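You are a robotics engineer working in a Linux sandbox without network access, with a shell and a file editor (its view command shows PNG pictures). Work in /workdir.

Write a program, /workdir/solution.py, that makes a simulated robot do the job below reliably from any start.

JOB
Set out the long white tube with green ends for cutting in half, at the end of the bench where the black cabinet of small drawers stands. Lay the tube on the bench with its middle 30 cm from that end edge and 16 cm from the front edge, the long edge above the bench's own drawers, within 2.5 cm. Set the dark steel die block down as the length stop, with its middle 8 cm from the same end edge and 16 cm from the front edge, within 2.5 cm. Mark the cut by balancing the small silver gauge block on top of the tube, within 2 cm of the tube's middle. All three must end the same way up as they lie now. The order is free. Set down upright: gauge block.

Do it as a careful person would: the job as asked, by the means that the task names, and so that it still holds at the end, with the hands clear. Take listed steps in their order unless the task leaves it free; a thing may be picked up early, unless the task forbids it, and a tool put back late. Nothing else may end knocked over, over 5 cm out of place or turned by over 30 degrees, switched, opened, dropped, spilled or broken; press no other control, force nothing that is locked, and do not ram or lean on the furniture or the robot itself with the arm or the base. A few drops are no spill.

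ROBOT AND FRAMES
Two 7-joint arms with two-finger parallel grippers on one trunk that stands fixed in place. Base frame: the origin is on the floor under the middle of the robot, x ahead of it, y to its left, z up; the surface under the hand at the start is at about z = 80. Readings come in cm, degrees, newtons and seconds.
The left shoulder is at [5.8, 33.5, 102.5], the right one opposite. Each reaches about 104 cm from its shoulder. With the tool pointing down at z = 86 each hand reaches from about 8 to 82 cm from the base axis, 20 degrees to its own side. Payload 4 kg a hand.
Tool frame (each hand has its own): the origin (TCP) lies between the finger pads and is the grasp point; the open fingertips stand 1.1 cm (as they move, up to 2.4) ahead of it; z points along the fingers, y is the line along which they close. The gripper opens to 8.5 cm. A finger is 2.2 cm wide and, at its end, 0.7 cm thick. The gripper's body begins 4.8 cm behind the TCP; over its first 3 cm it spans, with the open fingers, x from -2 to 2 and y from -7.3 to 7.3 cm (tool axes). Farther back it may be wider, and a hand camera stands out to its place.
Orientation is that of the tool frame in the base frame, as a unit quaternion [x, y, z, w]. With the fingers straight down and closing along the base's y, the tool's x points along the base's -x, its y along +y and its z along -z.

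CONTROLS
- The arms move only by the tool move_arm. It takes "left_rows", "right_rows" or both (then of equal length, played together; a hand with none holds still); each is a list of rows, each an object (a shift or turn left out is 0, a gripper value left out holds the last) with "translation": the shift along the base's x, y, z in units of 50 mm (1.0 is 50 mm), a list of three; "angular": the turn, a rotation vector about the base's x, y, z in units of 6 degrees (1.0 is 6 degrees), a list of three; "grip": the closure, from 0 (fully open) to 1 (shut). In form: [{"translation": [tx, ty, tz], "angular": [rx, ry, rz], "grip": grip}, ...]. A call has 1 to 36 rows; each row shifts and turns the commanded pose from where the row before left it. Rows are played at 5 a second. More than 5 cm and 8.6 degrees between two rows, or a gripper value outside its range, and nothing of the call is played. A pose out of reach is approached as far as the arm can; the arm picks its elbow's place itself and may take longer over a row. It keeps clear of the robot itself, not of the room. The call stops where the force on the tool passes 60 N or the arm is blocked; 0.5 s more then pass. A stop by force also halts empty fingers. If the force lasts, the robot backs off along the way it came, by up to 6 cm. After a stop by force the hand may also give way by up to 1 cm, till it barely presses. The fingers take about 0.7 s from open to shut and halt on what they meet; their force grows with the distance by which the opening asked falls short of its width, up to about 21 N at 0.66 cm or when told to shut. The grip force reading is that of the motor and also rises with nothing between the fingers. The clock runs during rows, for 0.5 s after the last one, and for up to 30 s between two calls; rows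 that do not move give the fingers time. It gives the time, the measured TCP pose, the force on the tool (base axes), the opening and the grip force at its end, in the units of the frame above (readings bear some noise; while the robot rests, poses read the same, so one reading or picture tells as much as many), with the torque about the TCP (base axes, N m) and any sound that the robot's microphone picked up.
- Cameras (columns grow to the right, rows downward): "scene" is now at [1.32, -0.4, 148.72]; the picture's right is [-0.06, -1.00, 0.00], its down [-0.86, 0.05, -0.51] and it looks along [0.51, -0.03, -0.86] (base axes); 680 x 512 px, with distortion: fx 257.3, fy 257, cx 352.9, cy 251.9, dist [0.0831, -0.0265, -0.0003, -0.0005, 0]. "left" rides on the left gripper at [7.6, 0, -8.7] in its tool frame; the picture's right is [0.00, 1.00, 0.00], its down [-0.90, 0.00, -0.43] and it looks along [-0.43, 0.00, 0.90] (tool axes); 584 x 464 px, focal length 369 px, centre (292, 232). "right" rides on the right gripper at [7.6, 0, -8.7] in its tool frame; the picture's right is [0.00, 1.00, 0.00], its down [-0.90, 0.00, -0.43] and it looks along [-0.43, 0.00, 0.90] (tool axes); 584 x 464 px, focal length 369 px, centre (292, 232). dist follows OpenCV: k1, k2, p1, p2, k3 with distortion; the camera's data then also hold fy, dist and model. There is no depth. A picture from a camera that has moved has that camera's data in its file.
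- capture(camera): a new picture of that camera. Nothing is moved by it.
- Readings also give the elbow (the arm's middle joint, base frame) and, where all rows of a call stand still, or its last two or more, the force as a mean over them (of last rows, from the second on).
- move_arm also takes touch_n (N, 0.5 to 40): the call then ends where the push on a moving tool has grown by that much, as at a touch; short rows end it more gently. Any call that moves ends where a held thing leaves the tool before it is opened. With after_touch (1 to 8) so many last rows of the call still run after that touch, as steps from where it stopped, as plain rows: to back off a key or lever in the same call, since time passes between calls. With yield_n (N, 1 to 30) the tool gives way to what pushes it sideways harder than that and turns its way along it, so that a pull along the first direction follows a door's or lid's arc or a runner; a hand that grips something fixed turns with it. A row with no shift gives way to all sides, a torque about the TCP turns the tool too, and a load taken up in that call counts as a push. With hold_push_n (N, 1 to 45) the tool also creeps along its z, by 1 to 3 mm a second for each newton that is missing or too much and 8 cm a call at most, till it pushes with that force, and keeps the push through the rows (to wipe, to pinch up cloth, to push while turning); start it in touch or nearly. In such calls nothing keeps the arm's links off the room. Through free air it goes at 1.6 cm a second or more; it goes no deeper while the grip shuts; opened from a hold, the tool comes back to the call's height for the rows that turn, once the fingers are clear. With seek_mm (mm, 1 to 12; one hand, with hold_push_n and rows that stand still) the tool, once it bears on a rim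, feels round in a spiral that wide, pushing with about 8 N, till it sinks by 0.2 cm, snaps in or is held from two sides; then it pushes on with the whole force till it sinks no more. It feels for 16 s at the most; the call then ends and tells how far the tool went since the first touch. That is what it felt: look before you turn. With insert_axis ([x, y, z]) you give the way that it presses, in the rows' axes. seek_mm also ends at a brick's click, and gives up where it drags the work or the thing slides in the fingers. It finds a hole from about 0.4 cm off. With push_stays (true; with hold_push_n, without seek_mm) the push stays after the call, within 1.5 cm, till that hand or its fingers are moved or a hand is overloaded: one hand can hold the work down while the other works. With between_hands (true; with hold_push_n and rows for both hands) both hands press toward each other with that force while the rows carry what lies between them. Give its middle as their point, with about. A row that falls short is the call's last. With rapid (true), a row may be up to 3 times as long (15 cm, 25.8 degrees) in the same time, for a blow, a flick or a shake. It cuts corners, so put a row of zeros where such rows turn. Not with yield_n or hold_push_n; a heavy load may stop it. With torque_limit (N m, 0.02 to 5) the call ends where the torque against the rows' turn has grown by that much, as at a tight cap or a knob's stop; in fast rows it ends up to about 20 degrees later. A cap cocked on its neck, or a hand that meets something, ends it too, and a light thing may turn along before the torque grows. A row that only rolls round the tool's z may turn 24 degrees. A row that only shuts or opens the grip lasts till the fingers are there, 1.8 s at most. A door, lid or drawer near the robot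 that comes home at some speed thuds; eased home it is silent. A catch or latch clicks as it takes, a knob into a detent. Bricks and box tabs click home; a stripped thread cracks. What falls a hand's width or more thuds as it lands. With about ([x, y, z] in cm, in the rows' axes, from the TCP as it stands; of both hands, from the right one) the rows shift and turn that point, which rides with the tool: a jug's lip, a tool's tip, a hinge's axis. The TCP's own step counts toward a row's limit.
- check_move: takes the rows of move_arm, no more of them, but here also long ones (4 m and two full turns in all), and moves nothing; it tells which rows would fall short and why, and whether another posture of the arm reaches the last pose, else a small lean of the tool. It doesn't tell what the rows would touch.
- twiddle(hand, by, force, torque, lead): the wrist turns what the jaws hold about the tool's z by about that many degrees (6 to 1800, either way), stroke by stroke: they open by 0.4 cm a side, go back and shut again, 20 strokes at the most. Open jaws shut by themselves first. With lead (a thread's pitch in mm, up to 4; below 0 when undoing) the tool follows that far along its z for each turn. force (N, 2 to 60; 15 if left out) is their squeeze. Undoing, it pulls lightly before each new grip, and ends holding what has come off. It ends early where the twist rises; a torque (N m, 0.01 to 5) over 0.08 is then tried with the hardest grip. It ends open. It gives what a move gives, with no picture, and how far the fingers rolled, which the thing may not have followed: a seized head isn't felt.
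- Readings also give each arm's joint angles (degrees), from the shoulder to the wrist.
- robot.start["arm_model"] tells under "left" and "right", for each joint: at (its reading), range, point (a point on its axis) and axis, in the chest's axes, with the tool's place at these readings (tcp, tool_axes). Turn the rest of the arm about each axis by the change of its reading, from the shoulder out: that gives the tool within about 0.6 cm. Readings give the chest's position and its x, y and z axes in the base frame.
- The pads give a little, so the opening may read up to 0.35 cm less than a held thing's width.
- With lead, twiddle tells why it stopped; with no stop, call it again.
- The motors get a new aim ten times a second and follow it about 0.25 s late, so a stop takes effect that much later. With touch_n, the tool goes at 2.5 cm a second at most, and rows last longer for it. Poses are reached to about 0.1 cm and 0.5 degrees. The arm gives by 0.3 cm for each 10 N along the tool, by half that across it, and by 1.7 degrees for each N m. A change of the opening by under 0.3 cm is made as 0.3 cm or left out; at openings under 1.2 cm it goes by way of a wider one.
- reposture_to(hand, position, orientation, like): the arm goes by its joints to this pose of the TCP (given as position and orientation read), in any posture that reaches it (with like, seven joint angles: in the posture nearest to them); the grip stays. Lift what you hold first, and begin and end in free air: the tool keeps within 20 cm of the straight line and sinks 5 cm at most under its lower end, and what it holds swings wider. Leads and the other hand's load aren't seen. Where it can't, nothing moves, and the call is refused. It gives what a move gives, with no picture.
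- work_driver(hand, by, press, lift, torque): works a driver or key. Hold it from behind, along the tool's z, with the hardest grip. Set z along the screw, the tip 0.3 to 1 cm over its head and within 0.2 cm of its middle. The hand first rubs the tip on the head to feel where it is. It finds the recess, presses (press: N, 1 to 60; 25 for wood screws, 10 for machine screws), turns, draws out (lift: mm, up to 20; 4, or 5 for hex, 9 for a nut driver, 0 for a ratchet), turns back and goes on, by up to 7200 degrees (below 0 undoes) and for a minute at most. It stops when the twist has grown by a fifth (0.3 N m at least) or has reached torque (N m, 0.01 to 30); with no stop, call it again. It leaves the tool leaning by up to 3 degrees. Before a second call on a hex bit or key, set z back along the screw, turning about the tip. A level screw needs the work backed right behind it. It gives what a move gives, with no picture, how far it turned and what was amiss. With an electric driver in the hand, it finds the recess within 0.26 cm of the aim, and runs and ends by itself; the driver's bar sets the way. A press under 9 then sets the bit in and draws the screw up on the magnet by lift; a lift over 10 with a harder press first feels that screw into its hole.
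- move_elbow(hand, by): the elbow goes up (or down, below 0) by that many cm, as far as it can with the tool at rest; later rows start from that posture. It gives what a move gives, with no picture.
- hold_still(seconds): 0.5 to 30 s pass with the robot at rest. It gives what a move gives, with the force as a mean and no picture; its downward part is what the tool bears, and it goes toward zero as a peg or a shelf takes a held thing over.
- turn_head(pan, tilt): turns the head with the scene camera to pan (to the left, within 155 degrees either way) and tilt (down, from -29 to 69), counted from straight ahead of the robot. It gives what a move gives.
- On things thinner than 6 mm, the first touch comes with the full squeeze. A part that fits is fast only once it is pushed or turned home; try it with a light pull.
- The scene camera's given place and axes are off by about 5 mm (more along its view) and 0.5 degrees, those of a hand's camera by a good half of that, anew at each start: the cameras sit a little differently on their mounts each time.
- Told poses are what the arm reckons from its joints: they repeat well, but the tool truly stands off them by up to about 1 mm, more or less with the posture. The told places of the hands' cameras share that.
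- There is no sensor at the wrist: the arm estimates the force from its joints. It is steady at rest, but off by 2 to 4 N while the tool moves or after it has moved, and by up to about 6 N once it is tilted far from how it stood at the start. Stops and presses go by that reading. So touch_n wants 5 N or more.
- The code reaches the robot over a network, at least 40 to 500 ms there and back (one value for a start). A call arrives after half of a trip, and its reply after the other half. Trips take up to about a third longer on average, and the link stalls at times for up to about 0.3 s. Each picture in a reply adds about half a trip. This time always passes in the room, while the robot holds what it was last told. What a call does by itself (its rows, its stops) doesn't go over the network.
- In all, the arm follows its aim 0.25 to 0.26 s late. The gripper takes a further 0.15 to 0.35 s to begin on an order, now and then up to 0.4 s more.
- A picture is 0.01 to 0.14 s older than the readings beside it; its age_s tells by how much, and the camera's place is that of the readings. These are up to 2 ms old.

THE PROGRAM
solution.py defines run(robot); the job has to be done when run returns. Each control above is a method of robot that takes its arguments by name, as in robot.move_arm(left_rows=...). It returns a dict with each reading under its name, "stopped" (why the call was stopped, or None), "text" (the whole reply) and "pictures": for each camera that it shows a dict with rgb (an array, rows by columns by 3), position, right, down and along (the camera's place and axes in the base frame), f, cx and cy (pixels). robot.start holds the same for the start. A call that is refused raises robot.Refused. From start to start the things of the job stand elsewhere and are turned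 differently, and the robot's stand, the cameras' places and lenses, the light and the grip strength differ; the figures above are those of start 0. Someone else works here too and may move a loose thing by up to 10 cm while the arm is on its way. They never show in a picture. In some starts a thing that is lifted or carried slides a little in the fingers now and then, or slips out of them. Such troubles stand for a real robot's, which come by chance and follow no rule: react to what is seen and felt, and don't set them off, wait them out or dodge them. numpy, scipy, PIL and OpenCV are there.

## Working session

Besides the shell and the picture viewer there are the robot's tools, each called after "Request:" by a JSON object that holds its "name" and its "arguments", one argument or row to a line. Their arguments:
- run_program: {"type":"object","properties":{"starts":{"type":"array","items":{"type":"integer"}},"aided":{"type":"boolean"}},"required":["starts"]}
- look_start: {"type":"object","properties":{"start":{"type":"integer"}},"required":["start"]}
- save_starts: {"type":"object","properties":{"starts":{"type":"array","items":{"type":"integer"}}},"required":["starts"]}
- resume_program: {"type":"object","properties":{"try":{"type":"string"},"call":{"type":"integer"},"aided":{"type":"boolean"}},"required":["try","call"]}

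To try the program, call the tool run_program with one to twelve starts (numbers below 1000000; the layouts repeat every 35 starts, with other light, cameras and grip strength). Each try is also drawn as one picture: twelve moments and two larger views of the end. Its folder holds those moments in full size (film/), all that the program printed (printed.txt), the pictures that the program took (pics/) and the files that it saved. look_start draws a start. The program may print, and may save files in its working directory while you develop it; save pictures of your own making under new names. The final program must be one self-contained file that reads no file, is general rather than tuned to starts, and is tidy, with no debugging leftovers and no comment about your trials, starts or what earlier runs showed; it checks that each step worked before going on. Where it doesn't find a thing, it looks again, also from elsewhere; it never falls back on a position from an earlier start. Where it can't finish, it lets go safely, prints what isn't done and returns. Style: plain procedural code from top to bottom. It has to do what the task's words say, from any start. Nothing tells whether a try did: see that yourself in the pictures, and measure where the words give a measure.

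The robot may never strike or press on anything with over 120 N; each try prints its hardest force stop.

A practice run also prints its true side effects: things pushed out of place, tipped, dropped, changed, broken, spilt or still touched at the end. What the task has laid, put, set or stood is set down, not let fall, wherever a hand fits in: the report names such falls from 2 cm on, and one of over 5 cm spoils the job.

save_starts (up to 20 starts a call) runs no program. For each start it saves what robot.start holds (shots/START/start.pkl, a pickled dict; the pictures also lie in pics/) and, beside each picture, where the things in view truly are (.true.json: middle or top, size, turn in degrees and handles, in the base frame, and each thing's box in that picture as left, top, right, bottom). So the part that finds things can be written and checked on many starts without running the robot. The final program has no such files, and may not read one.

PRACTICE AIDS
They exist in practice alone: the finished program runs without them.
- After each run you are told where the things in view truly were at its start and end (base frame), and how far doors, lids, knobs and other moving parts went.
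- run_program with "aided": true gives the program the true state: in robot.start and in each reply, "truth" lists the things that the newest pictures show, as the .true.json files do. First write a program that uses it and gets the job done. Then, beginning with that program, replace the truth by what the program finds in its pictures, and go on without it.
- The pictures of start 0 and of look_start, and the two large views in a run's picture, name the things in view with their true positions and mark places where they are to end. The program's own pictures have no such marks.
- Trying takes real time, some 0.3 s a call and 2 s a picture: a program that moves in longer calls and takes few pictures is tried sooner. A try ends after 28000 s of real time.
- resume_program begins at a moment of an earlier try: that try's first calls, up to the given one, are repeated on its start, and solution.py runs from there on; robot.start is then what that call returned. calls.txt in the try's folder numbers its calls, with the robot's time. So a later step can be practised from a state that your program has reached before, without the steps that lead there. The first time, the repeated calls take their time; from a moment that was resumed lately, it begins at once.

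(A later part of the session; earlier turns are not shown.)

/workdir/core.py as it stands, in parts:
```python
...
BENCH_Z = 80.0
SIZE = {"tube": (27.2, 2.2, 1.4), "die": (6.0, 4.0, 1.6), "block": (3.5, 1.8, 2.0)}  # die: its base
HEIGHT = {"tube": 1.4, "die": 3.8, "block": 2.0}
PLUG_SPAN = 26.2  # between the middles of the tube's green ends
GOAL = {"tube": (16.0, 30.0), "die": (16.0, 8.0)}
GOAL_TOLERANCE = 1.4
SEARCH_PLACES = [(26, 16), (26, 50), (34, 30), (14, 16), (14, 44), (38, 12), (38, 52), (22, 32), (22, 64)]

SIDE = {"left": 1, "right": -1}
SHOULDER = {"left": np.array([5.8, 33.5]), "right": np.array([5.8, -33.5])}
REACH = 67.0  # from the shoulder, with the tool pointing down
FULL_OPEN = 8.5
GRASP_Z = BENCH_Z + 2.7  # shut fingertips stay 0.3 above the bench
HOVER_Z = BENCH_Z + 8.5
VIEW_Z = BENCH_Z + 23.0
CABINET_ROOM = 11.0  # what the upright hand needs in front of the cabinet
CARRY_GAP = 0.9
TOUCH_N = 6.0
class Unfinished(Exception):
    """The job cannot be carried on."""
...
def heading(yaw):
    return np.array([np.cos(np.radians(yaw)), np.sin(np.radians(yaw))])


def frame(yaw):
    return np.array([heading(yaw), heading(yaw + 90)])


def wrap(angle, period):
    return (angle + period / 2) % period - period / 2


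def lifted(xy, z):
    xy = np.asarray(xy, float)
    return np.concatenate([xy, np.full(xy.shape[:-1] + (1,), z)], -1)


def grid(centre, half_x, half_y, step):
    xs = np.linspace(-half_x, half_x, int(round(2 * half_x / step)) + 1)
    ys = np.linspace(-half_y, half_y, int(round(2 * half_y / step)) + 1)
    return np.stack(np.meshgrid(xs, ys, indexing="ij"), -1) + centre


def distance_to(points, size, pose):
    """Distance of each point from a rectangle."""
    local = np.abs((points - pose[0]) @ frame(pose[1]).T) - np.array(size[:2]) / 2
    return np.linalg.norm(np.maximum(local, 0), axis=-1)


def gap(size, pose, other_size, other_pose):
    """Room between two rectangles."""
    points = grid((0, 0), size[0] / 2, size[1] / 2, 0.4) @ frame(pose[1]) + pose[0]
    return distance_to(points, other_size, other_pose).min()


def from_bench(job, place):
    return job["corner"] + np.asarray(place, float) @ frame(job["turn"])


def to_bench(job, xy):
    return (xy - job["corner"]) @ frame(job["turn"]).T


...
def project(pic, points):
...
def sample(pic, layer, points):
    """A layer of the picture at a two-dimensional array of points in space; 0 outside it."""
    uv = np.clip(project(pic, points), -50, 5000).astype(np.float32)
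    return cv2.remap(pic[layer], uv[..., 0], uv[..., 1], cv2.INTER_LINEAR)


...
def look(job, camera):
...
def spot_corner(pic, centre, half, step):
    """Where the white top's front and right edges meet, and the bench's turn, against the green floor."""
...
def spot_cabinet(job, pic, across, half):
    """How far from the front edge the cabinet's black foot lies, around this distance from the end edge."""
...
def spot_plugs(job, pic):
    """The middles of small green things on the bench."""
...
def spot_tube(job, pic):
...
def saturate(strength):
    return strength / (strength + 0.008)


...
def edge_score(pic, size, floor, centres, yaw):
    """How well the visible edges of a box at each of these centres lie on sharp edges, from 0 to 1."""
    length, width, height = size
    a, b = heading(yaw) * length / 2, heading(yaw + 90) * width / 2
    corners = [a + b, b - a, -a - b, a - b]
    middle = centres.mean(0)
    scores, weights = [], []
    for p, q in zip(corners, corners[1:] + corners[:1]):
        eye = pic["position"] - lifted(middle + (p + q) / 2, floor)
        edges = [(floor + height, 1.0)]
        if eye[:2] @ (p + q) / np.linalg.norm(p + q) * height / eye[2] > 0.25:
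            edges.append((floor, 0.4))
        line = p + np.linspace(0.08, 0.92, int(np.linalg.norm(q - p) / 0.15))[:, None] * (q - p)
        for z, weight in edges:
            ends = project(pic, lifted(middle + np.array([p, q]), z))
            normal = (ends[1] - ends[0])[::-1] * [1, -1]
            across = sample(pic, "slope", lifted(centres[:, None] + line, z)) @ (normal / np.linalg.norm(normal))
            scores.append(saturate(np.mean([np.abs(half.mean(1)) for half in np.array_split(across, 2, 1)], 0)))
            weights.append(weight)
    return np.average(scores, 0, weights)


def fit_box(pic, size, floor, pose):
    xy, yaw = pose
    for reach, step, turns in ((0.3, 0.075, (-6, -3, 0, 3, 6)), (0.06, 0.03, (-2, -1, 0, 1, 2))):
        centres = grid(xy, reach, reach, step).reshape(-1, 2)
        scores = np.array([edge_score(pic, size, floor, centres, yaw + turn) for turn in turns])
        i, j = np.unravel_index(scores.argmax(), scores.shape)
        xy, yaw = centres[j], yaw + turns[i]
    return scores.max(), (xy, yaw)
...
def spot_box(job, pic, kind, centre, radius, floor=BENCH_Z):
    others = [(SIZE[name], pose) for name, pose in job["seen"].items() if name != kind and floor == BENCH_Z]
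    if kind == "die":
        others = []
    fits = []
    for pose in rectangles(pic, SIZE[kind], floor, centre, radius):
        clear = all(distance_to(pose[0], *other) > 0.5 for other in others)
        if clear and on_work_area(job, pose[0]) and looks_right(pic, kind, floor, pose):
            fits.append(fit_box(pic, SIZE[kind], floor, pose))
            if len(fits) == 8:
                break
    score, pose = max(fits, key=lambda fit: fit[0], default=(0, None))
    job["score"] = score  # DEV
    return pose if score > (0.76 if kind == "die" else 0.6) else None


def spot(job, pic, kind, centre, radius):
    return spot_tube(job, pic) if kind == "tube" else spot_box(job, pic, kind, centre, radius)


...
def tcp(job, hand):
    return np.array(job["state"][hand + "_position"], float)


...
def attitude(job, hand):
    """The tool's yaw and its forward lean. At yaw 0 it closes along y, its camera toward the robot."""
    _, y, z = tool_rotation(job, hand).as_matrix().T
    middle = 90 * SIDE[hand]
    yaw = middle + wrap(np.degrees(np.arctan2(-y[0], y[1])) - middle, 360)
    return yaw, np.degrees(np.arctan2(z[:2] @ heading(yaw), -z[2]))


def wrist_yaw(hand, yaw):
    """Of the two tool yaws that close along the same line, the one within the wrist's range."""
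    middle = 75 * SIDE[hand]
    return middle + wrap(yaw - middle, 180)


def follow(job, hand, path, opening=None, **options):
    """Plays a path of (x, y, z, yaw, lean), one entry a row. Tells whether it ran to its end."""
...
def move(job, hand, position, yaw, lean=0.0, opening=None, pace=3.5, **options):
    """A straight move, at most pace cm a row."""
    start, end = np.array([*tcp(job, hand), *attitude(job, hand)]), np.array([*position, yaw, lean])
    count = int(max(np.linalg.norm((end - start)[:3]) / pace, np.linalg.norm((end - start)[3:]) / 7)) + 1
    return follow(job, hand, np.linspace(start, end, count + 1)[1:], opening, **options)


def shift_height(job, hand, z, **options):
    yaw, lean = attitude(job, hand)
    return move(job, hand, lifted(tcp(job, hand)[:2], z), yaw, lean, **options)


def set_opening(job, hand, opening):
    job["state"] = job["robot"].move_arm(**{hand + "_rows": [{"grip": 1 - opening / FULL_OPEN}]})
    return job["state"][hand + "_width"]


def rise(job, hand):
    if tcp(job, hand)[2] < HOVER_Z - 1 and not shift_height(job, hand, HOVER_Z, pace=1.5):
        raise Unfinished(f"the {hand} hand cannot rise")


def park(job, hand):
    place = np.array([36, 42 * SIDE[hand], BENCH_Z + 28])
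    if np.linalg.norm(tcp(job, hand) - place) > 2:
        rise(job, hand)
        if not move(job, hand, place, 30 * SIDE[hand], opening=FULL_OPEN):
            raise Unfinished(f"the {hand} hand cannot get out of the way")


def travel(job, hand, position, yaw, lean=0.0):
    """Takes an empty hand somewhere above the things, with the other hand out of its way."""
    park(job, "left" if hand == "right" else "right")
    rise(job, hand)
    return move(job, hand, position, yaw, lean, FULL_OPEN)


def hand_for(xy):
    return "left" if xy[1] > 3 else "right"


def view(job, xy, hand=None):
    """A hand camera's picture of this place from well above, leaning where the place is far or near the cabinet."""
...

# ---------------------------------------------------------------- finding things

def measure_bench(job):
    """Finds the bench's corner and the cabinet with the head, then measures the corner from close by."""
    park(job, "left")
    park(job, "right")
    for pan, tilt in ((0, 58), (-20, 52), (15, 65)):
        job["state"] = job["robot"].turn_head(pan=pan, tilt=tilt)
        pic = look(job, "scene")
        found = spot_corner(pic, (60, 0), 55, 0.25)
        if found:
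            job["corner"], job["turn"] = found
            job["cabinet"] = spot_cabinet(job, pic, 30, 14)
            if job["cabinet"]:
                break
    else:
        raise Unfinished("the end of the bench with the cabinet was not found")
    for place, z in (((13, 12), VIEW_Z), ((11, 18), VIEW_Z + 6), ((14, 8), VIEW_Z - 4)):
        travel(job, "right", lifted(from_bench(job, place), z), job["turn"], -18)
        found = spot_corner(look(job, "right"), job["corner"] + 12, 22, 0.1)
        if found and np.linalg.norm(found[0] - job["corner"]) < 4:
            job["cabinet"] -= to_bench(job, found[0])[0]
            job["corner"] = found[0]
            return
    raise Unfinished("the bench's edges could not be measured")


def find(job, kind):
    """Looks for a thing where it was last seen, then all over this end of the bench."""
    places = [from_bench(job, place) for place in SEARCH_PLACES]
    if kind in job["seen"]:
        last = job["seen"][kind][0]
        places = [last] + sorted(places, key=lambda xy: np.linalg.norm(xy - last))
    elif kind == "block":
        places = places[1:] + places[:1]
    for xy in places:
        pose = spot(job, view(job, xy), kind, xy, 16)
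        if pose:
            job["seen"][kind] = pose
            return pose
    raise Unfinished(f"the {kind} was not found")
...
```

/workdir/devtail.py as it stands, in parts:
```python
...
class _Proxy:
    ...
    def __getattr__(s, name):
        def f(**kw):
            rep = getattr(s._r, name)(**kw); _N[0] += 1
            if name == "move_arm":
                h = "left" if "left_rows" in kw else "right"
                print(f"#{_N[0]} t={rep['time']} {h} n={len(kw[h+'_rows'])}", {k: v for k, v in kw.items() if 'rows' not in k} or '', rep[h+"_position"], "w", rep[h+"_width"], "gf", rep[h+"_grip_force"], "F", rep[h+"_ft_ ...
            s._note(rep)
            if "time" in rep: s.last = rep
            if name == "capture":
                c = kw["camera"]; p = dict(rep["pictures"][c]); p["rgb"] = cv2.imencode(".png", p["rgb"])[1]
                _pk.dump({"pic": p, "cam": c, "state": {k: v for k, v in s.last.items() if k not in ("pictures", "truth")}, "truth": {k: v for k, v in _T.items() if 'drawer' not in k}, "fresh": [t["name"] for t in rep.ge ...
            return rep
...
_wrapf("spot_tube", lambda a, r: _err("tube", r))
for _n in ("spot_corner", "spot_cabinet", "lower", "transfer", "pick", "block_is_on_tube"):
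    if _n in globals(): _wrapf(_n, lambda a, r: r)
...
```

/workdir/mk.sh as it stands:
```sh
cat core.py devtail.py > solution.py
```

```bash
cd /workdir; head -c 14000 runs/006_start22/printed.txt | cut -c1-230
```

```text
   TRUE shipping tube [74.1, -5.5, 80.7] 90.0 tilt 0 [80.0, 81.4]
   TRUE crimp die [53.6, -25.7, 81.9] -36.0 tilt 0 [80.0, 83.8]
   TRUE gauge block [52.8, 22.5, 81.0] 41.0 tilt 0 [80.0, 82.0]
#1 t=2.6 left n=9  [35.96, 41.95, 108.02] w 8.51 gf 0.0 F [0.1, -0.3, 0.0]  
#2 t=4.4 right n=5  [35.94, -41.99, 107.99] w 8.51 gf 0.0 F [1.5, 0.8, 1.0]  
  >#4 spot_corner (array([ 23.98159187, -28.99511135]), np.float64(0.0))
  >#4 spot_cabinet 54.6
#5 t=9.6 right n=8  [37.07, -17.13, 103.12] w 8.51 gf 0.1 F [-0.6, -0.6, -0.5]  
  >#6 spot_corner (array([ 25.05824308, -29.93703192]), np.float64(0.5))
#7 t=12.6 right n=4  [48.98, -13.94, 102.96] w 8.51 gf 0.0 F [-2.9, -1.5, -1.0]  
  >#8 spot_box die [ 53.61 -25.67] 144.0 err [0.01 0.03] 0.0 score 0.95
#9 t=14.8 right n=1  [49.09, -13.94, 102.94] w 8.51 gf 0.1 F [-2.9, -0.9, -0.9]  
  >#10 spot_tube None
#11 t=18.4 right n=9  [35.98, -42.0, 108.02] w 8.51 gf 0.2 F [-1.1, 0.7, -0.2]  
#12 t=20.9 left n=8  [49.08, 20.08, 102.97] w 8.51 gf 0.1 F [-1.0, 2.8, -0.3]  
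  >#13 spot_tube None
#14 t=24.1 left n=8  [35.95, 42.05, 108.03] w 8.51 gf 0.0 F [0.2, -2.6, 1.4]  
#15 t=27.6 right n=13  [47.1, 0.12, 102.96] w 8.51 gf 0.0 F [-0.8, -0.8, -0.6]  
  >#16 spot_tube None
#17 t=30.1 right n=5  [36.97, -14.05, 103.03] w 8.51 gf 0.0 F [0.6, -0.1, -0.8]  
  >#18 spot_tube None
#19 t=34.1 right n=9  [35.99, -41.98, 107.97] w 8.51 gf 0.1 F [-1.8, 0.4, -0.7]  
#20 t=36.9 left n=9  [37.07, 14.06, 103.02] w 8.51 gf 0.0 F [-0.1, 1.8, 0.1]  
  >#21 spot_tube None
#22 t=40.3 left n=9  [35.94, 42.02, 108.0] w 8.51 gf 0.0 F [-0.8, -0.1, 0.5]  
#23 t=42.9 right n=9  [51.15, -17.81, 102.92] w 8.51 gf 0.0 F [-0.6, -0.8, 0.2]  
  >#24 spot_tube [73.79 -5.31] 90.5 err [-0.31  0.19] 0.5
#25 t=46.3 right n=9  [35.97, -42.11, 108.0] w 8.51 gf 0.1 F [0.8, 0.0, -1.0]  
#26 t=49.5 left n=8  [49.1, 20.14, 103.01] w 8.51 gf 0.1 F [-0.3, -0.7, -0.2]  
  >#27 spot_box block [52.23 22.33] 37.0 err [-0.57 -0.17] -4.0 score 0.81
#28 t=53.7 left n=8  [36.05, 41.92, 107.92] w 8.51 gf 0.1 F [-0.6, -0.5, -0.6]  
#29 t=56.7 right n=7  [51.64, -25.79, 103.15] w 8.51 gf 0.1 F [-0.2, -1.8, -1.7]  
  >#30 spot_box die [ 53.53 -25.64] 144.0 err [-0.07  0.06] 0.0 score 0.94
#31 t=59.9 right n=6  [53.41, -25.66, 88.46] w 8.51 gf 0.0 F [-0.4, -0.3, -0.1]  
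   TRUE crimp die [53.8, -22.3, 81.9] -41.0 tilt 0 [80.0, 83.8]
   TRUE crimp die [53.9, -20.2, 81.9] -42.0 tilt 0 [80.0, 83.8]
  >#32 spot_box die [ 53.89 -19.88] 138.0 err [-0.01  0.32] 0.0 score 0.91
#33 t=62.2 right n=2  [53.93, -19.89, 88.56] w 8.51 gf 0.1 F [-1.2, -1.3, -0.6]  
  >#34 spot_box die [ 53.82 -20.05] 138.0 err [-0.08  0.15] 0.0 score 0.94
#35 t=67.3 right n=12 {'touch_n': 6.0} [53.92, -19.95, 82.6] w 6.44 gf 0.0 F [0.7, -1.0, 0.1]  
#36 t=69.3 right n=1  [53.87, -20.02, 82.58] w 4.01 gf 24.4 F [0.5, -0.4, -0.2]  
   TRUE crimp die [53.9, -20.1, 81.9] -42.0 tilt 0 [80.0, 83.8]
  >#36 pick 4.0
#37 t=73.9 right n=19  [41.12, -21.99, 83.72] w 4.01 gf 24.4 F [1.4, -0.5, -0.7]  
   TRUE crimp die [42.0, -22.0, 81.9] 0.0 tilt 0 [80.0, 83.8]
#38 t=75.3 right n=9 {'touch_n': 6.0} [41.09, -21.99, 83.72] w 4.01 gf 25.4 F [-0.1, -0.4, -2.4] stopped in row 3 (right hand): the force on the tool changed by as much as was asked; the commanded pose now lies on the row's line, 
  >#38 lower 1.0200000000000102
#39 t=76.8 right n=1  [41.1, -21.87, 83.72] w 6.08 gf 0.2 F [0.2, -1.0, 0.0]  
   TRUE crimp die [42.0, -22.0, 81.9] -1.0 tilt 0 [80.0, 83.8]
#40 t=78.4 right n=4  [41.05, -21.89, 88.51] w 6.08 gf 0.0 F [-0.9, 0.0, -1.8]  
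  >#40 transfer True
#41 t=80.3 right n=5  [39.07, -21.95, 103.03] w 8.51 gf 0.1 F [-1.2, -1.0, -2.3]  
  >#42 spot_box die [ 41.88 -21.94] 0.0 err [-0.12  0.06] 1.0 score 0.94
#43 t=84.8 right n=9  [61.75, -5.33, 103.01] w 8.51 gf 0.1 F [-1.1, 0.5, -0.6]  
  >#44 spot_tube [73.94 -5.41] 90.6 err [-0.16  0.09] 0.6
#45 t=87.1 right n=4  [67.89, -5.54, 90.43] w 8.51 gf 0.0 F [-2.1, -0.8, 1.6]  
  >#46 spot_tube [73.98 -5.43] 90.8 err [-0.12  0.07] 0.8
  >#46 spot_cabinet 54.0
#47 t=89.9 right n=7  [75.44, -5.35, 84.69] w 8.51 gf 0.1 F [-0.4, -1.1, 0.9]  
#48 t=93.0 right n=11 {'touch_n': 6.0} [76.8, -5.39, 82.2] w 8.51 gf 0.0 F [-2.6, -0.7, 3.5]  
#49 t=99.3 right n=24 {'touch_n': 15} [65.34, -5.62, 81.97] w 8.51 gf 0.1 F [1.1, -1.5, 0.3]  
   TRUE shipping tube [63.4, -5.7, 80.7] 91.0 tilt 0 [80.0, 81.4]
#50 t=101.0 right n=4  [64.1, -5.62, 85.58] w 8.51 gf 0.0 F [0.7, -0.5, -1.4]  
   TRUE shipping tube [63.3, -5.7, 80.7] 91.0 tilt 0 [80.0, 81.4]
  >#50 transfer False
#51 t=102.2 right n=2  [64.11, -5.6, 88.5] w 8.51 gf 0.1 F [-0.5, 0.6, -0.7]  
#52 t=104.2 right n=6  [51.47, -5.58, 103.09] w 8.51 gf 0.0 F [0.4, -0.4, -1.0]  
  >#53 spot_tube [63.09 -5.64] 91.2 err [-0.21  0.06] 0.2
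#54 t=106.7 right n=5  [63.09, -5.53, 92.43] w 8.51 gf 0.1 F [-1.2, -1.8, -0.7]  
  >#55 spot_tube [63.22 -5.69] 91.1 err [-0.08  0.01] 0.1
#56 t=110.8 right n=13  [63.18, -5.69, 88.54] w 8.51 gf 0.1 F [-0.5, -0.4, -0.4]  
#58 t=114.8 right n=12 {'touch_n': 6.0} [63.27, -5.74, 82.63] w 4.64 gf 0.1 F [-1.9, -0.7, 1.9]  
#59 t=116.9 right n=1  [63.29, -5.65, 82.66] w 2.2 gf 24.6 F [-1.3, -0.5, 0.3]  
  >#59 pick 2.2
#60 t=122.1 right n=31  [50.17, -2.18, 83.71] w 0.0 gf 18.4 F [1.0, -1.1, 0.1] stopped in row 20 (right hand): the held thing left the tool; the commanded pose is now the measured one 
   TRUE shipping tube [51.0, -2.5, 80.7] 92.0 tilt 0 [80.0, 81.4]
#61 t=123.7 right n=1  [50.2, -2.18, 83.7] w 4.2 gf 0.0 F [1.1, -1.0, -0.4]  
   TRUE shipping tube [51.8, -2.5, 80.7] 92.0 tilt 0 [80.0, 81.4]
#62 t=125.3 right n=4  [50.2, -2.18, 88.51] w 4.2 gf 0.1 F [-0.2, -0.7, -2.2]  
  >#62 transfer False
#63 t=128.8 right n=13  [48.09, -2.17, 102.94] w 8.47 gf 0.1 F [-1.5, -0.6, -0.8]  
  >#64 spot_tube [51.68 -2.44] 92.7 err [-0.12  0.06] 0.7
#65 t=131.0 right n=4  [51.74, -2.41, 92.47] w 8.47 gf 0.0 F [-0.3, 0.7, -0.5]  
  >#66 spot_tube [51.74 -2.44] 92.6 err [-0.06  0.06] 0.6
#67 t=135.1 right n=13  [51.74, -2.44, 88.49] w 8.47 gf 0.1 F [-1.2, -0.7, 0.1]  
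#69 t=138.9 right n=12 {'touch_n': 6.0} [51.73, -2.47, 82.69] w 4.6 gf 0.0 F [-1.3, 0.7, 1.1]  
#70 t=140.6 right n=1  [51.74, -2.47, 82.72] w 2.2 gf 24.6 F [-1.6, 0.6, 1.5]  
  >#70 pick 2.2
#71 t=144.6 right n=16  [41.06, -0.0, 83.61] w 2.2 gf 25.2 F [0.3, -1.3, -0.6]  
   TRUE shipping tube [41.1, 0.0, 81.6] 90.0 tilt 0 [80.8, 82.4]
#72 t=147.3 right n=9 {'touch_n': 6.0} [41.06, 0.05, 82.71] w 2.2 gf 24.1 F [-0.8, -0.1, 2.7] stopped in row 9 (right hand): the force on the tool changed by as much as was asked; the commanded pose now lies on the row's line, as 
   TRUE shipping tube [41.1, 0.0, 80.7] 90.0 tilt 0 [80.0, 81.4]
  >#72 lower 0.010000000000005116
#73 t=148.9 right n=1  [41.07, 0.04, 82.72] w 4.2 gf 0.2 F [-0.7, -0.4, 1.8]  
#74 t=150.6 right n=4  [41.09, 0.01, 88.53] w 4.2 gf 0.1 F [-0.6, 0.2, -0.7]  
  >#74 transfer True
#75 t=154.0 right n=13  [39.03, 0.02, 102.92] w 8.51 gf 0.0 F [-0.4, -0.3, -1.2]  
  >#76 spot_tube [4.103e+01 4.000e-02] -89.9 err [-0.07  0.04] 0.1
#77 t=158.8 right n=13  [36.05, -41.86, 108.07] w 8.51 gf 0.1 F [-0.6, 1.1, 0.1]  
#78 t=162.0 left n=8  [50.13, 22.45, 102.98] w 8.51 gf 0.0 F [-0.3, 1.2, -0.6]  
  >#79 spot_box block [52.25 22.39] 36.0 err [-0.55 -0.11] -5.0 score 0.73
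#80 t=165.8 left n=6  [52.16, 22.35, 88.55] w 8.51 gf 0.1 F [-1.0, -0.3, 1.6]  
  >#81 spot_box block [52.41 22.16] 39.0 err [-0.39 -0.34] -2.0 score 0.81
#82 t=170.0 left n=12 {'touch_n': 6.0} [52.45, 22.11, 82.66] w 4.24 gf 0.1 F [-1.9, 0.0, 1.5]  
#83 t=172.1 left n=1  [52.44, 22.1, 82.69] w 1.81 gf 25.1 F [-2.1, 0.0, 1.9]  
   TRUE gauge block [52.9, 22.4, 81.0] 39.0 tilt 0 [80.0, 82.0]
  >#83 pick 1.8
#84 t=179.8 left n=34  [40.97, 0.13, 84.89] w 1.81 gf 24.6 F [1.1, 2.3, 0.2]  
   TRUE shipping tube [38.9, -0.2, 80.7] 97.0 tilt 0 [80.0, 81.4]
   TRUE gauge block [41.0, 1.2, 82.2] 90.0 tilt 0 [81.2, 83.2]
#85 t=182.2 left n=8 {'touch_n': 6.0} [40.97, 0.08, 83.83] w 1.81 gf 24.9 F [-0.1, -0.7, 0.5]  
   TRUE gauge block [41.0, 1.2, 81.2] 90.0 tilt 0 [80.2, 82.2]
  >#85 lower -0.27000000000002444
#86 t=183.8 left n=1  [40.96, 0.09, 83.82] w 3.84 gf 0.1 F [-0.1, -0.7, 1.5]  
   TRUE gauge block [41.0, 1.2, 81.0] 90.0 tilt 0 [80.0, 82.0]
#87 t=185.6 left n=4  [40.94, 0.1, 88.54] w 3.84 gf 0.1 F [-0.4, -0.4, -0.9]  
  >#87 transfer True
#88 t=187.1 left n=1  [41.01, 0.05, 90.49] w 8.51 gf 0.0 F [0.0, -0.9, -0.9]  
  >#89 spot_box block [40.85  0.16] 91.0 err [-0.15 -1.04] 1.0 score 0.81
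  >#89 block_is_on_tube True
#90 t=191.6 left n=14  [36.04, 42.04, 108.01] w 8.51 gf 0.1 F [-1.2, -1.4, -0.4]  
#91 t=194.4 right n=6  [39.87, -22.14, 102.98] w 8.51 gf 0.2 F [0.1, -0.5, -0.1]  
  >#92 spot_box die [ 41.9  -21.94] 0.0 err [-0.1   0.06] 1.0 score 0.94
#93 t=197.8 right n=7  [38.91, 0.14, 102.95] w 8.51 gf 0.1 F [-0.5, -1.9, 0.5]  
  >#94 spot_tube [38.71 -0.22] 97.8 err [-0.19 -0.02] 0.8
#95 t=200.6 right n=3  [38.83, -0.23, 92.55] w 8.51 gf 0.1 F [-1.3, -0.4, -1.3]  
  >#96 spot_tube [38.8  -0.16] 97.7 err [-0.1   0.04] 0.7
#97 t=204.7 right n=13  [38.02, 5.28, 88.59] w 8.51 gf 0.0 F [-0.9, -0.9, 0.0]  
  >#98 pick None
  >#98 transfer False
#99 t=208.7 right n=12  [36.82, -0.09, 102.96] w 8.51 gf 0.1 F [-0.2, 0.4, -1.9]  
  >#100 spot_tube [38.77 -0.23] 97.6 err [-0.13 -0.03] 0.6
#101 t=210.9 right n=4  [38.77, -0.21, 92.4] w 8.51 gf 0.0 F [-0.6, 0.5, 0.4]  
  >#102 spot_tube [38.8  -0.17] 97.6 err [-0.1   0.03] 0.6
#103 t=215.0 right n=13  [38.06, 5.2, 88.58] w 8.51 gf 0.1 F [-0.1, -1.6, 1.5]  
  >#104 pick None
  >#104 transfer False
#105 t=219.0 right n=12  [36.81, -0.18, 103.03] w 8.51 gf 0.0 F [-1.1, 0.6, -0.5]  
  >#106 spot_tube [38.77 -0.24] 97.6 err [-0.13 -0.04] 0.6
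#107 t=221.2 right n=4  [38.73, -0.19, 92.42] w 8.51 gf 0.0 F [0.1, 0.1, 2.3]  
  >#108 spot_tube [38.82 -0.14] 97.7 err [-0.08  0.06] 0.7
#109 t=225.3 right n=13  [38.08, 5.25, 88.55] w 8.51 gf 0.0 F [-0.7, -0.6, 0.2]  
  >#110 pick None
  >#110 transfer False
#111 t=229.2 right n=12  [36.8, -0.12, 102.99] w 8.51 gf 0.1 F [-2.0, 0.3, -1.2]  
  >#112 spot_tube [38.77 -0.21] 97.6 err [-0.13 -0.01] 0.6
#113 t=231.4 right n=4  [38.79, -0.22, 92.43] w 8.51 gf 0.0 F [-0.7, -0.5, 1.2]  
  >#114 spot_tube [38.84 -0.16] 97.6 err [-0.06  0.04] 0.6
#115 t=235.5 right n=13  [38.09, 5.21, 88.54] w 8.51 gf 0.1 F [0.3, -1.1, 1.2]  
  >#116 pick None
  >#116 transfer False
#117 t=239.5 right n=12  [36.93, -0.16, 103.03] w 8.51 gf 0.1 F [-0.3, 0.1, -1.5]  
  >#118 spot_tube [38.78 -0.22] 97.6 err [-0.12 -0.02] 0.6
#119 t=241.7 right n=4  [38.71, -0.21, 92.43] w 8.51 gf 0.2 F [-0.5, -0.7, -0.4]  
  >#120 spot_tube [38.79 -0.2 ] 97.7 err [-0.11  0.  ] 0.7
#121 t=245.8 right n=13  [38.17, 5.2, 88.65] w 8.51 gf 0.0 F [-0.1, -1.7, -0.3]  
  >#122 pick None
  >#122 transfer False
#123 t=249.8 right n=12  [36.68, -0.15, 102.99] w 8.51 gf 0.1 F [-0.1, -0.3, -0.9]  
  >#124 spot_tube [38.77 -0.23] 97.6 err [-0.13 -0.03] 0.6
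#125 t=252.1 right n=4  [38.72, -0.23, 92.47] w 8.51 gf 0.0 F [-1.3, -0.5, -0.5]  
  >#126 spot_tube [38.83 -0.16] 97.6 err [-0.07  0.04] 0.6
#127 t=256.1 right n=13  [38.05, 5.22, 88.45] w 8.51 gf 0.2 F [-0.2, -1.5, 0.3]  
  >#128 pick None
  >#128 transfer False
#129 t=259.9 right n=12  [36.92, -0.22, 103.03] w 8.51 gf 0.2 F [-1.1, -0.2, -1.3]  
  >#130 spot_tube [38.81 -0.2 ] 97.6 err [-0.09 -0.  ] 0.6
#131 t=262.3 right n=4  [38.74, -0.24, 92.44] w 8.51 gf 0.1 F [0.1, -0.4, 0.8]  
  >#132 spot_tube [38.79 -0.18] 97.7 err [-0.11  0.02] 0.7
#133 t=266.3 right n=13  [38.16, 5.28, 88.63] w 8.51 gf 0.0 F [-1.2, -1.6, -0.7]  
  >#134 pick None
  >#134 transfer False
#135 t=270.2 right n=12  [36.87, -0.21, 103.0] w 8.51 gf 0.1 F [0.1, -0.1, -1.3]  
  >#136 spot_tube [38.81 -0.22] 97.6 err [-0.09 -0.02] 0.6
#137 t=272.4 right n=4  [38.66, -0.13, 92.5] w 8.51 gf 0.1 F [-0.7, -0.4, 2.1]  
  >#138 spot_tube [38.81 -0.17] 97.6 err [-0.09  0.03] 0.6
#139 t=276.5 right n=13  [38.18, 5.21, 88.46] w 8.51 gf 0.0 F [0.6, -2.5, 0.7]  
  >#140 pick None
  >#140 transfer False
#141 t=280.5 right n=12  [36.89, -0.17, 102.99] w 8.51 gf 0.0 F [1.1, -0.9, -0.8]  
  >#142 spot_tube [38.78 -0.24] 97.6 err [-0.12 -0.04] 0.6
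#143 t=282.7 right n=4  [38.69, -0.28, 92.46] w 8.51 gf 0.0 F [1.1, -1.0, 1.2]  
  >#144 spot_tube [38.82 -0.16] 97.6 err [-0.08  0.04] 0.6
#145 t=286.7 right n=13  [38.11, 5.18, 88.58] w 8.51 gf 0.2 F [0.4, -1.9, -0.1]  
  >#146 pick None
  >#146 transfer False
Traceback (most recent call last):
  File "solution.py", line 697, in run
    _run(_Proxy(robot))
    ~~~~^^^^^^^^^^^^^^^
  File "solution.py", line 646, in run
    if all([set_out(job, "die"), set_out(job, "tube"), mark_cut(job)]):
                                 ~~~~~~~^^^^^^^^^^^^^
  File "solution.py", line 619, in set_out
    raise Unfinished(f"the {kind} could not be set in its place")
<run_path>.Unfinished: the tube could not be set in its place
```

View /workdir/runs/006_start0/film.png

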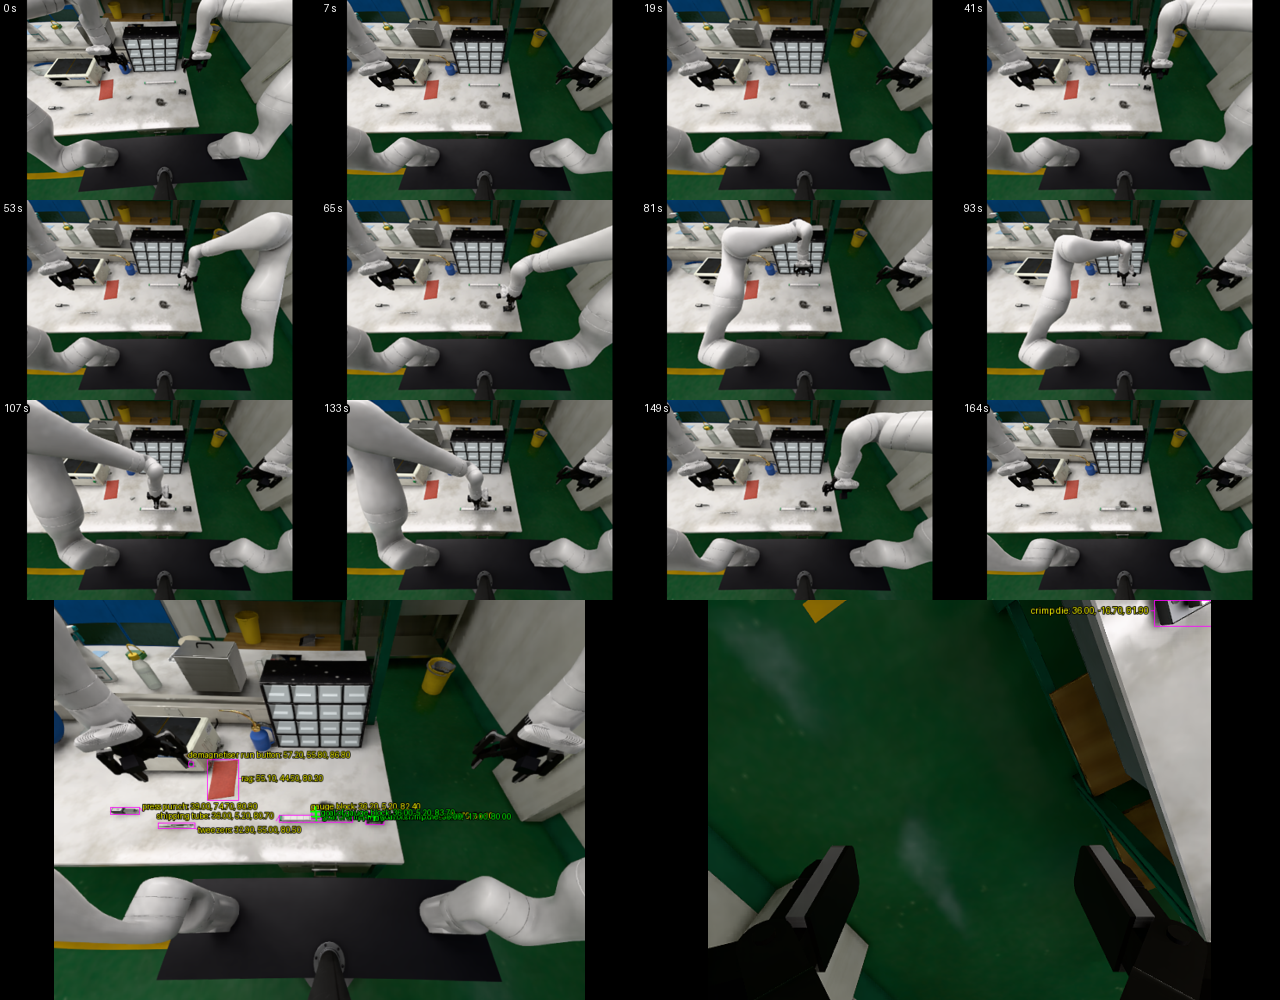

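```bash
cd /workdir; python3 - <<'E'
s=open('core.py').read()
head=s[:s.index('# ---------------------------------------------------------------- finding things')]
head=head.replace('''SEARCH_PLACES = [(26, 16), (26, 50), (34, 30), (14, 16), (14, 44), (38, 12), (38, 52), (22, 32), (22, 64)]''',
'''MARK_TOLERANCE = (1.2, 0.6)  # of the block, along and across the tube
SEARCH_PLACES = [(27, 14), (42, 27), (27, 50), (27, 32), (14, 14), (14, 36), (42, 10), (42, 48), (24, 62)]
SPARE_PLACES = [(28, 50), (28, 32), (28, 14), (6, 52)]
ATTEMPTS = 8''').replace("CARRY_GAP = 0.9","CARRY_GAP = 1.7  # a thing that slides down in the fingers still clears what is under it")
head=head.replace('''    return np.average(scores, 0, weights)
''','''    return np.average(scores, 0, weights)


def line_across(pic, size, floor, pose):
    """The strongest sharp line that crosses the top face of a box, from 0 to 1."""
    length, width, height = size
    face = lifted(grid((0, 0), length / 2 - 0.45, 0.3 * width, 0.04) @ frame(pose[1]) + pose[0], floor + height)
    way = np.diff(project(pic, face[[0, -1], face.shape[1] // 2]), axis=0)[0]
    return saturate(np.abs((sample(pic, "slope", face) @ (way / np.linalg.norm(way))).mean(1)).max())
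''')
tail='''# ---------------------------------------------------------------- finding things

def measure_bench(job):
    """Finds the bench's corner and the cabinet with the head, then measures the corner from close by."""
    park(job, "left")
    park(job, "right")
    for pan, tilt in ((0, 58), (-20, 52), (15, 65)):
        job["state"] = job["robot"].turn_head(pan=pan, tilt=tilt)
        pic = look(job, "scene")
        found = spot_corner(pic, (60, 0), 55, 0.25)
        if found:
            job["corner"], job["turn"] = found
            job["cabinet"] = spot_cabinet(job, pic, 30, 14)
            if job["cabinet"]:
                break
    else:
        raise Unfinished("the end of the bench with the cabinet was not found")
    for place, z in (((13, 12), VIEW_Z), ((11, 18), VIEW_Z + 6), ((14, 8), VIEW_Z - 4)):
        travel(job, "right", lifted(from_bench(job, place), z), job["turn"], -18)
        found = spot_corner(look(job, "right"), job["corner"] + 12, 22, 0.1)
        if found and np.linalg.norm(found[0] - job["corner"]) < 4:
            job["cabinet"] -= to_bench(job, found[0])[0]
            job["corner"] = found[0]
            return
    raise Unfinished("the bench's edges could not be measured")


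def find(job, kind, first=0):
    """Looks for a thing where it was last seen, then all over this end of the bench."""
    places = [from_bench(job, place) for place in SEARCH_PLACES[first:] + SEARCH_PLACES[:first]]
    if kind in job["seen"]:
        last = job["seen"][kind][0]
        places = [last] + sorted(places, key=lambda xy: np.linalg.norm(xy - last))
    for xy in places:
        pose = spot(job, view(job, xy), kind, xy, 16)
        if pose:
            job["seen"][kind] = pose
            return pose
    raise Unfinished(f"the {kind} was not found")


def inspect_tube(job):
    """Measures the tube, and the block if it is on top, from both sides, which cancels the camera's error."""
    tubes, marks = [], []
    xy, yaw = job["seen"]["tube"]
    turns = sorted((0, 180), key=lambda turn: abs(turn - attitude(job, "left")[0]))
    for turn in turns[::-1]:
        travel(job, "left", lifted(xy, HOVER_Z + 4), wrap(yaw - 90, 180) + turn)
        pic = look(job, "left")
        tube = spot_tube(job, pic)
        if tube is None or np.linalg.norm(tube[0] - xy) > 2:
            return False
        tubes.append([*tube[0], yaw + wrap(tube[1] - yaw, 180)])
        block = spot_box(job, pic, "block", tube[0], 6, TUBE_TOP)
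        if block and abs((block[0] - tube[0]) @ heading(tube[1] + 90)) < 1.2:
            marks.append((block[0] - tube[0], block[1]))
    x, y, yaw = np.mean(tubes, 0)
    job["seen"]["tube"] = (np.array([x, y]), yaw)
    job["block_floor"] = BENCH_Z
    if marks:
        job["seen"]["block"] = (np.array([x, y]) + np.mean([mark[0] for mark in marks], 0), marks[0][1])
        job["block_floor"] = TUBE_TOP
    return True


def tube_ends_from_head(job):
    """The tube's green ends as the head sees them, for telling whether it has moved."""
    return [plug for plug in spot_plugs(job, look(job, "scene"))
            if distance_to(plug, SIZE["tube"], job["seen"]["tube"]) < 12]


# ---------------------------------------------------------------- handling

def others(job, kind):
    return {name: pose for name, pose in job["seen"].items() if name != kind}


def floor_of(job, kind):
    return job["block_floor"] if kind == "block" else BENCH_Z


def opening_for(across):
    return min(across + 2.4, FULL_OPEN)


def plan_grasp(job, hand, kind):
    """The grasp whose fingers have most room: its place, the tool's yaw, and the thing's width there."""
    xy, yaw = job["seen"][kind]
    length, width, _ = SIZE[kind]
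    choices = [(yaw, width, shift) for shift in (0, 0.2 * length, -0.2 * length)]
    if kind != "tube":
        choices += [(yaw + 90, length, shift) for shift in (0, 0.3 * width, -0.3 * width)]
    obstacles = others(job, kind) if floor_of(job, kind) == BENCH_Z else {}
    plans = []
    for turn, across, shift in choices:
        turn = wrist_yaw(hand, turn)
        place = xy + shift * heading(turn)
        sweep = (2.2, opening_for(across) + 1.6)
        room = min([gap(sweep, (place, turn), SIZE[name], pose) for name, pose in obstacles.items()] + [0.5])
        plans.append((room, place, turn, across))
    return max(plans, key=lambda plan: plan[0])[1:]


def within_reach(job, hand, xy):
    return to_bench(job, xy)[0] < job["cabinet"] - CABINET_ROOM and np.linalg.norm(xy - SHOULDER[hand]) < REACH


def draw_tube_forward(job, hand):
    """Slides the tube away from the cabinet with the open fingertips, to where it can be gripped."""
    lean = 25
    xy, yaw = job["seen"]["tube"]
    yaw = wrap(yaw - 90, 180)
    travel(job, hand, lifted(xy - 6 * heading(yaw), HOVER_Z + 2), yaw, lean)
    pic = look(job, hand)
    pose = spot_tube(job, pic)
    if pose is None:
        return
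    job["seen"]["tube"] = pose
    if np.linalg.norm(pose[0] - xy) > 2.5:
        return
    xy, yaw = pose[0], wrap(pose[1] - 90, 180)
    place = to_bench(job, xy)
    job["cabinet"] = spot_cabinet(job, pic, np.clip(place[1], 22, 38), 10) or job["cabinet"]
    ahead = heading(yaw)
    pull = next((d for d in range(30) if within_reach(job, hand, xy - d * ahead)), 15) + 2.5
    behind = np.clip(job["cabinet"] - place[0] - 2.9, 0.0, 2.4)  # of the fingertips' lower edge
    hook = lifted(xy + (behind + 0.55) * ahead, BENCH_Z + 1.95)
    way_in = lifted(np.sin(np.radians(lean)) * ahead, -np.cos(np.radians(lean)))
    if not move(job, hand, hook - 3 * way_in, yaw, lean, pace=1.5):
        return
    hooked = move(job, hand, hook, yaw, lean, pace=0.3, touch_n=TOUCH_N)
    options = {"touch_n": 15} if hooked else {"hold_push_n": TOUCH_N}
    move(job, hand, tcp(job, hand) - lifted((pull + hooked) * ahead, 0), yaw, lean, pace=0.5, **options)
    move(job, hand, tcp(job, hand) + lifted(0.5 * ahead, 0) - 4 * way_in, yaw, lean, pace=1.0)
    job["seen"]["tube"] = (xy - pull * ahead, pose[1])


def hover_over_tube(job, hand):
    """Measures the tube from close by, turns the hand across it, and checks that it still lies there."""
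    xy, yaw = job["seen"]["tube"]
    travel(job, hand, lifted(xy, HOVER_Z + 4), wrap(yaw - 90, 180))
    pose = spot_tube(job, look(job, hand))
    if pose is None:
        return None
    job["seen"]["tube"] = pose
    place, yaw, across = plan_grasp(job, hand, "tube")
    if not within_reach(job, hand, pose[0]) or not travel(job, hand, lifted(place, HOVER_Z), yaw):
        return None
    far_end = pose[0] + PLUG_SPAN / 2 * heading(yaw)
    if np.linalg.norm(far_end - place) < PLUG_SPAN / 2 + 1:
        misses = [np.abs(frame(yaw) @ (plug - far_end)) for plug in spot_plugs(job, look(job, hand))]
        if not any(along < 2.5 and aside < 1.5 for along, aside in misses):
            return None
    return place, yaw, across


def hover_over_box(job, hand, kind):
    """Goes over the die or the block till a close look agrees with the look before."""
    for _ in range(4):
        before = job["seen"][kind]
        place, yaw, _ = plan_grasp(job, hand, kind)
        if not travel(job, hand, lifted(place, HOVER_Z), yaw):
            return None
        pose = spot_box(job, look(job, hand), kind, before[0], 11, floor_of(job, kind))
        if pose is None:
            return None
        job["seen"][kind] = pose
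        place, new_yaw, across = plan_grasp(job, hand, kind)
        if np.linalg.norm(pose[0] - before[0]) < 1.2 and abs(wrap(new_yaw - yaw, 180)) < 12:
            return place, yaw + wrap(new_yaw - yaw, 180), across
    return None


def pick(job, hand, kind):
    """Closes the hand on the thing and tells whether it holds it."""
    grasp = hover_over_tube(job, hand) if kind == "tube" else hover_over_box(job, hand, kind)
    if grasp is None:
        return False
    job["handled"] += 1
    place, yaw, across = grasp
    z = floor_of(job, kind) + GRASP_HEIGHT
    above = [*place, HOVER_Z - 1.5, yaw, 0]
    path = np.vstack([np.linspace([*tcp(job, hand), *attitude(job, hand)], above, 4)[1:],
                      np.linspace(above, [*place, z, yaw, 0], 10)[1:]])
    follow(job, hand, path, opening_for(across), touch_n=TOUCH_N)
    if tcp(job, hand)[2] > z + 0.3:
        rise(job, hand)
        return False
    if not across - 0.5 < set_opening(job, hand, 0) < across + 0.35:
        set_opening(job, hand, opening_for(across))
        rise(job, hand)
        return False
    xy, thing_yaw = job["seen"][kind]
    job["held"] = {"hand": hand, "kind": kind, "across": across,
                   "ahead": (xy - tcp(job, hand)[:2]) @ heading(yaw), "turn": 90 * round((thing_yaw - yaw) / 90)}
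    return True


def still_held(job):
    """Notes where the held thing is now. Where it has left the fingers, the hand rises clear of it."""
    held = job["held"]
    hand = held["hand"]
    yaw = attitude(job, hand)[0]
    job["seen"][held["kind"]] = (tcp(job, hand)[:2] + held["ahead"] * heading(yaw), yaw + held["turn"])
    width = job["state"][hand + "_width"]
    if width > held["across"] - 0.5:
        return True
    if width > 0.5:
        set_down(job, BENCH_Z)
    else:
        job["held"] = None
        rise(job, hand)
    return False


def squared_yaw(job, direction, period):
    """The nearest tool yaw within the wrist's range that is a whole number of periods from the direction."""
    hand = job["held"]["hand"]
    yaw = attitude(job, hand)[0]
    yaw += wrap(direction - yaw, period)
    return yaw + period * SIDE[hand] if yaw * SIDE[hand] < -30 else yaw


def carry(job, goal, goal_yaw):
    """Carries the held thing's middle straight to the goal, low, but above whatever lies in between."""
    held = job["held"]
    hand, kind = held["hand"], held["kind"]
    start, yaw = tcp(job, hand), attitude(job, hand)[0]
    xy = start[:2] + held["ahead"] * heading(yaw)
    count = int(max(np.linalg.norm(goal - xy) / 0.9, abs(goal_yaw - yaw) / 4)) + 2
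    poses = np.linspace([*xy, yaw], [*goal, goal_yaw], count)
    size = np.array(SIZE[kind][:2]) + [0.6, 2.0]
    under = [max([HEIGHT[name] for name, other in others(job, kind).items()
                  if gap(size, (pose[:2], pose[2] + held["turn"]), SIZE[name], other) < 1.0] + [0]) for pose in poses]
    rows_apart = np.abs(np.arange(count)[:, None] - np.arange(count))
    heights = BENCH_Z + GRASP_HEIGHT + CARRY_GAP + (under - 0.5 * np.maximum(rows_apart - 1, 0)).max(1)
    path = [[*(pose[:2] - held["ahead"] * heading(pose[2])), z, pose[2], 0] for pose, z in zip(poses, heights)]
    lift = np.linspace([*start, yaw, 0], path[0], int(abs(heights[0] - start[2]) / 0.5) + 2)
    arrived = follow(job, hand, np.vstack([lift[1:], path[1:]]))
    if not still_held(job):
        return False
    if not arrived:
        set_down(job, BENCH_Z)
    return arrived


def lower(job, floor):
    """Lowers the held thing and tells whether something bears it at the floor's height or above."""
    hand = job["held"]["hand"]
    z = floor + GRASP_HEIGHT
    for _ in range(3):
        before = tcp(job, hand)[2]
        shift_height(job, hand, z - 0.6, pace=0.2, touch_n=TOUCH_N)
        if tcp(job, hand)[2] < z + 0.25 or before - tcp(job, hand)[2] < 0.15:
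            break
    return tcp(job, hand)[2] > z - 0.4


def let_go(job):
    held, job["held"] = job["held"], None
    if job["state"][held["hand"] + "_width"] > 0.5:
        set_opening(job, held["hand"], opening_for(held["across"]))
    rise(job, held["hand"])


def set_down(job, floor):
    lower(job, floor)
    let_go(job)


def beside(job, kind, goal, yaw, distance):
    """Where to wait for the last stretch, which comes at the goal square to the given direction."""
    across = heading(yaw + 90)
    return goal + np.clip((job["seen"][kind][0] - goal) @ across, -distance, distance) * across


# ---------------------------------------------------------------- the job

def in_place(job, kind):
    xy, yaw = job["seen"][kind]
    if kind == "block":
        middle, direction = job["seen"]["tube"]
        return job["block_floor"] == TUBE_TOP and (np.abs(frame(direction) @ (xy - middle)) < MARK_TOLERANCE).all()
    straight = kind == "die" or abs(wrap(yaw - job["turn"] - 90, 180)) < 8
    return straight and np.linalg.norm(to_bench(job, xy) - GOAL[kind]) < GOAL_TOLERANCE


def goal_pose(job, kind):
    return from_bench(job, GOAL[kind]), job["turn"] + 90


def in_the_way(job, name, kind):
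    size = (SIZE["die"][0],) * 2 if kind == "die" else SIZE[kind]
    return gap(size, goal_pose(job, kind), SIZE[name], job["seen"][name]) < 2.0


def put_block_aside(job):
    spares = [from_bench(job, place) for place in SPARE_PLACES]
    goal = max(spares, key=lambda xy: min([distance_to(xy, SIZE[name], pose)
                                           for name, pose in others(job, "block").items()] + [7]))
    if job["block_floor"] == BENCH_Z:
        find(job, "block")
    hand = hand_for((job["seen"]["block"][0] + goal) / 2)
    picked = pick(job, hand, "block")
    job["block_floor"] = BENCH_Z
    if picked and carry(job, goal, attitude(job, hand)[0]):
        set_down(job, BENCH_Z)


def set_out(job, kind):
    """Brings the die or the tube to its place, and tells whether a look has found it there."""
    goal, direction = goal_pose(job, kind)
    for _ in range(ATTEMPTS):
        xy, _ = find(job, kind)
        if in_place(job, kind):
            return True
        hand = hand_for((xy + goal) / 2)
        if in_the_way(job, "block", kind) or (kind == "tube" and job["block_floor"] == TUBE_TOP):
            put_block_aside(job)
        elif in_the_way(job, "die" if kind == "tube" else "tube", kind):
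            return False
        elif kind == "tube" and not within_reach(job, hand, xy):
            draw_tube_forward(job, hand)
        elif pick(job, hand, kind):
            yaw = squared_yaw(job, direction, 180 if kind == "tube" else 90)
            stops = [beside(job, kind, goal, direction, 8), goal] if kind == "tube" else [goal]
            if all(carry(job, stop, yaw) for stop in stops):
                set_down(job, BENCH_Z)
    return False


def mark_cut(job):
    """Balances the block on the tube's middle, and tells whether a look has found it there."""
    for _ in range(ATTEMPTS):
        if not inspect_tube(job):
            return False
        if in_place(job, "block"):
            return True
        middle, direction = job["seen"]["tube"]
        if job["block_floor"] == BENCH_Z:
            find(job, "block")
        ends = tube_ends_from_head(job)
        picked = pick(job, "left", "block")
        job["block_floor"] = BENCH_Z
        if not picked:
            continue
        yaw = squared_yaw(job, direction, 180)
        waiting = beside(job, "block", middle, direction, 4.5)
        if not carry(job, waiting, yaw):
            continue
        now = tube_ends_from_head(job)
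        look(job, "left")  # DEV
        if ends and now and min(np.linalg.norm(a - b) for a in ends for b in now) > 0.8:
            set_down(job, BENCH_Z)
        elif carry(job, middle, yaw):
            if lower(job, TUBE_TOP):
                let_go(job)
            elif carry(job, middle + 4.5 * heading(job["turn"]), yaw):
                set_down(job, BENCH_Z)
    return False


def run(robot):
    job = {"robot": robot, "state": robot.start, "seen": {}, "held": None, "block_floor": BENCH_Z, "handled": 0}
    undone = ["die", "tube", "block"]
    try:
        measure_bench(job)
        for first, kind in enumerate(undone):
            find(job, kind, first)
        for _ in range(4):
            handled = job["handled"]
            undone = [kind for kind in ("die", "tube") if not set_out(job, kind)]
            if "tube" in undone or not mark_cut(job):
                undone.append("block")
            if not undone and job["handled"] == handled:
                break
    except (Unfinished, robot.Refused) as reason:
        print(f"Stopped: {reason}")
        if job["held"]:
            set_down(job, BENCH_Z)
    park(job, "left")
    park(job, "right")
    print("Not in place: " + ", ".join(undone) if undone else "All three things are in place.")
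'''
head=head.replace("GRASP_Z = BENCH_Z + 2.7  # shut fingertips stay 0.3 above the bench","GRASP_HEIGHT = 2.7  # of the TCP over a thing's foot: the fingertips stay 0.3 above it")
head=head.replace("PLUG_SPAN = 26.2",'TUBE_TOP = BENCH_Z + HEIGHT["tube"]\nPLUG_SPAN = 26.2')
head=head.replace('''            fits.append(fit_box(pic, SIZE[kind], floor, pose))
''','''            score, pose = fit_box(pic, SIZE[kind], floor, pose)
            if kind == "block":
                score -= max(0, line_across(pic, SIZE[kind], floor, pose) - 0.55)
            fits.append((score, pose))
''')
open('core.py','w').write(head+tail)
t=open('devtail.py').read()
t=t.replace('"transfer", "pick", "block_is_on_tube"','"carry", "pick", "inspect_tube", "tube_ends_from_head"').replace('''rep["stopped"] or ""''','''(rep["stopped"] or "")[:70].replace("the force on the tool changed by","TOUCH")''')
open('devtail.py','w').write(t)
E
sh mk.sh; python3 -c "import solution"
```

```text
(no output)
```

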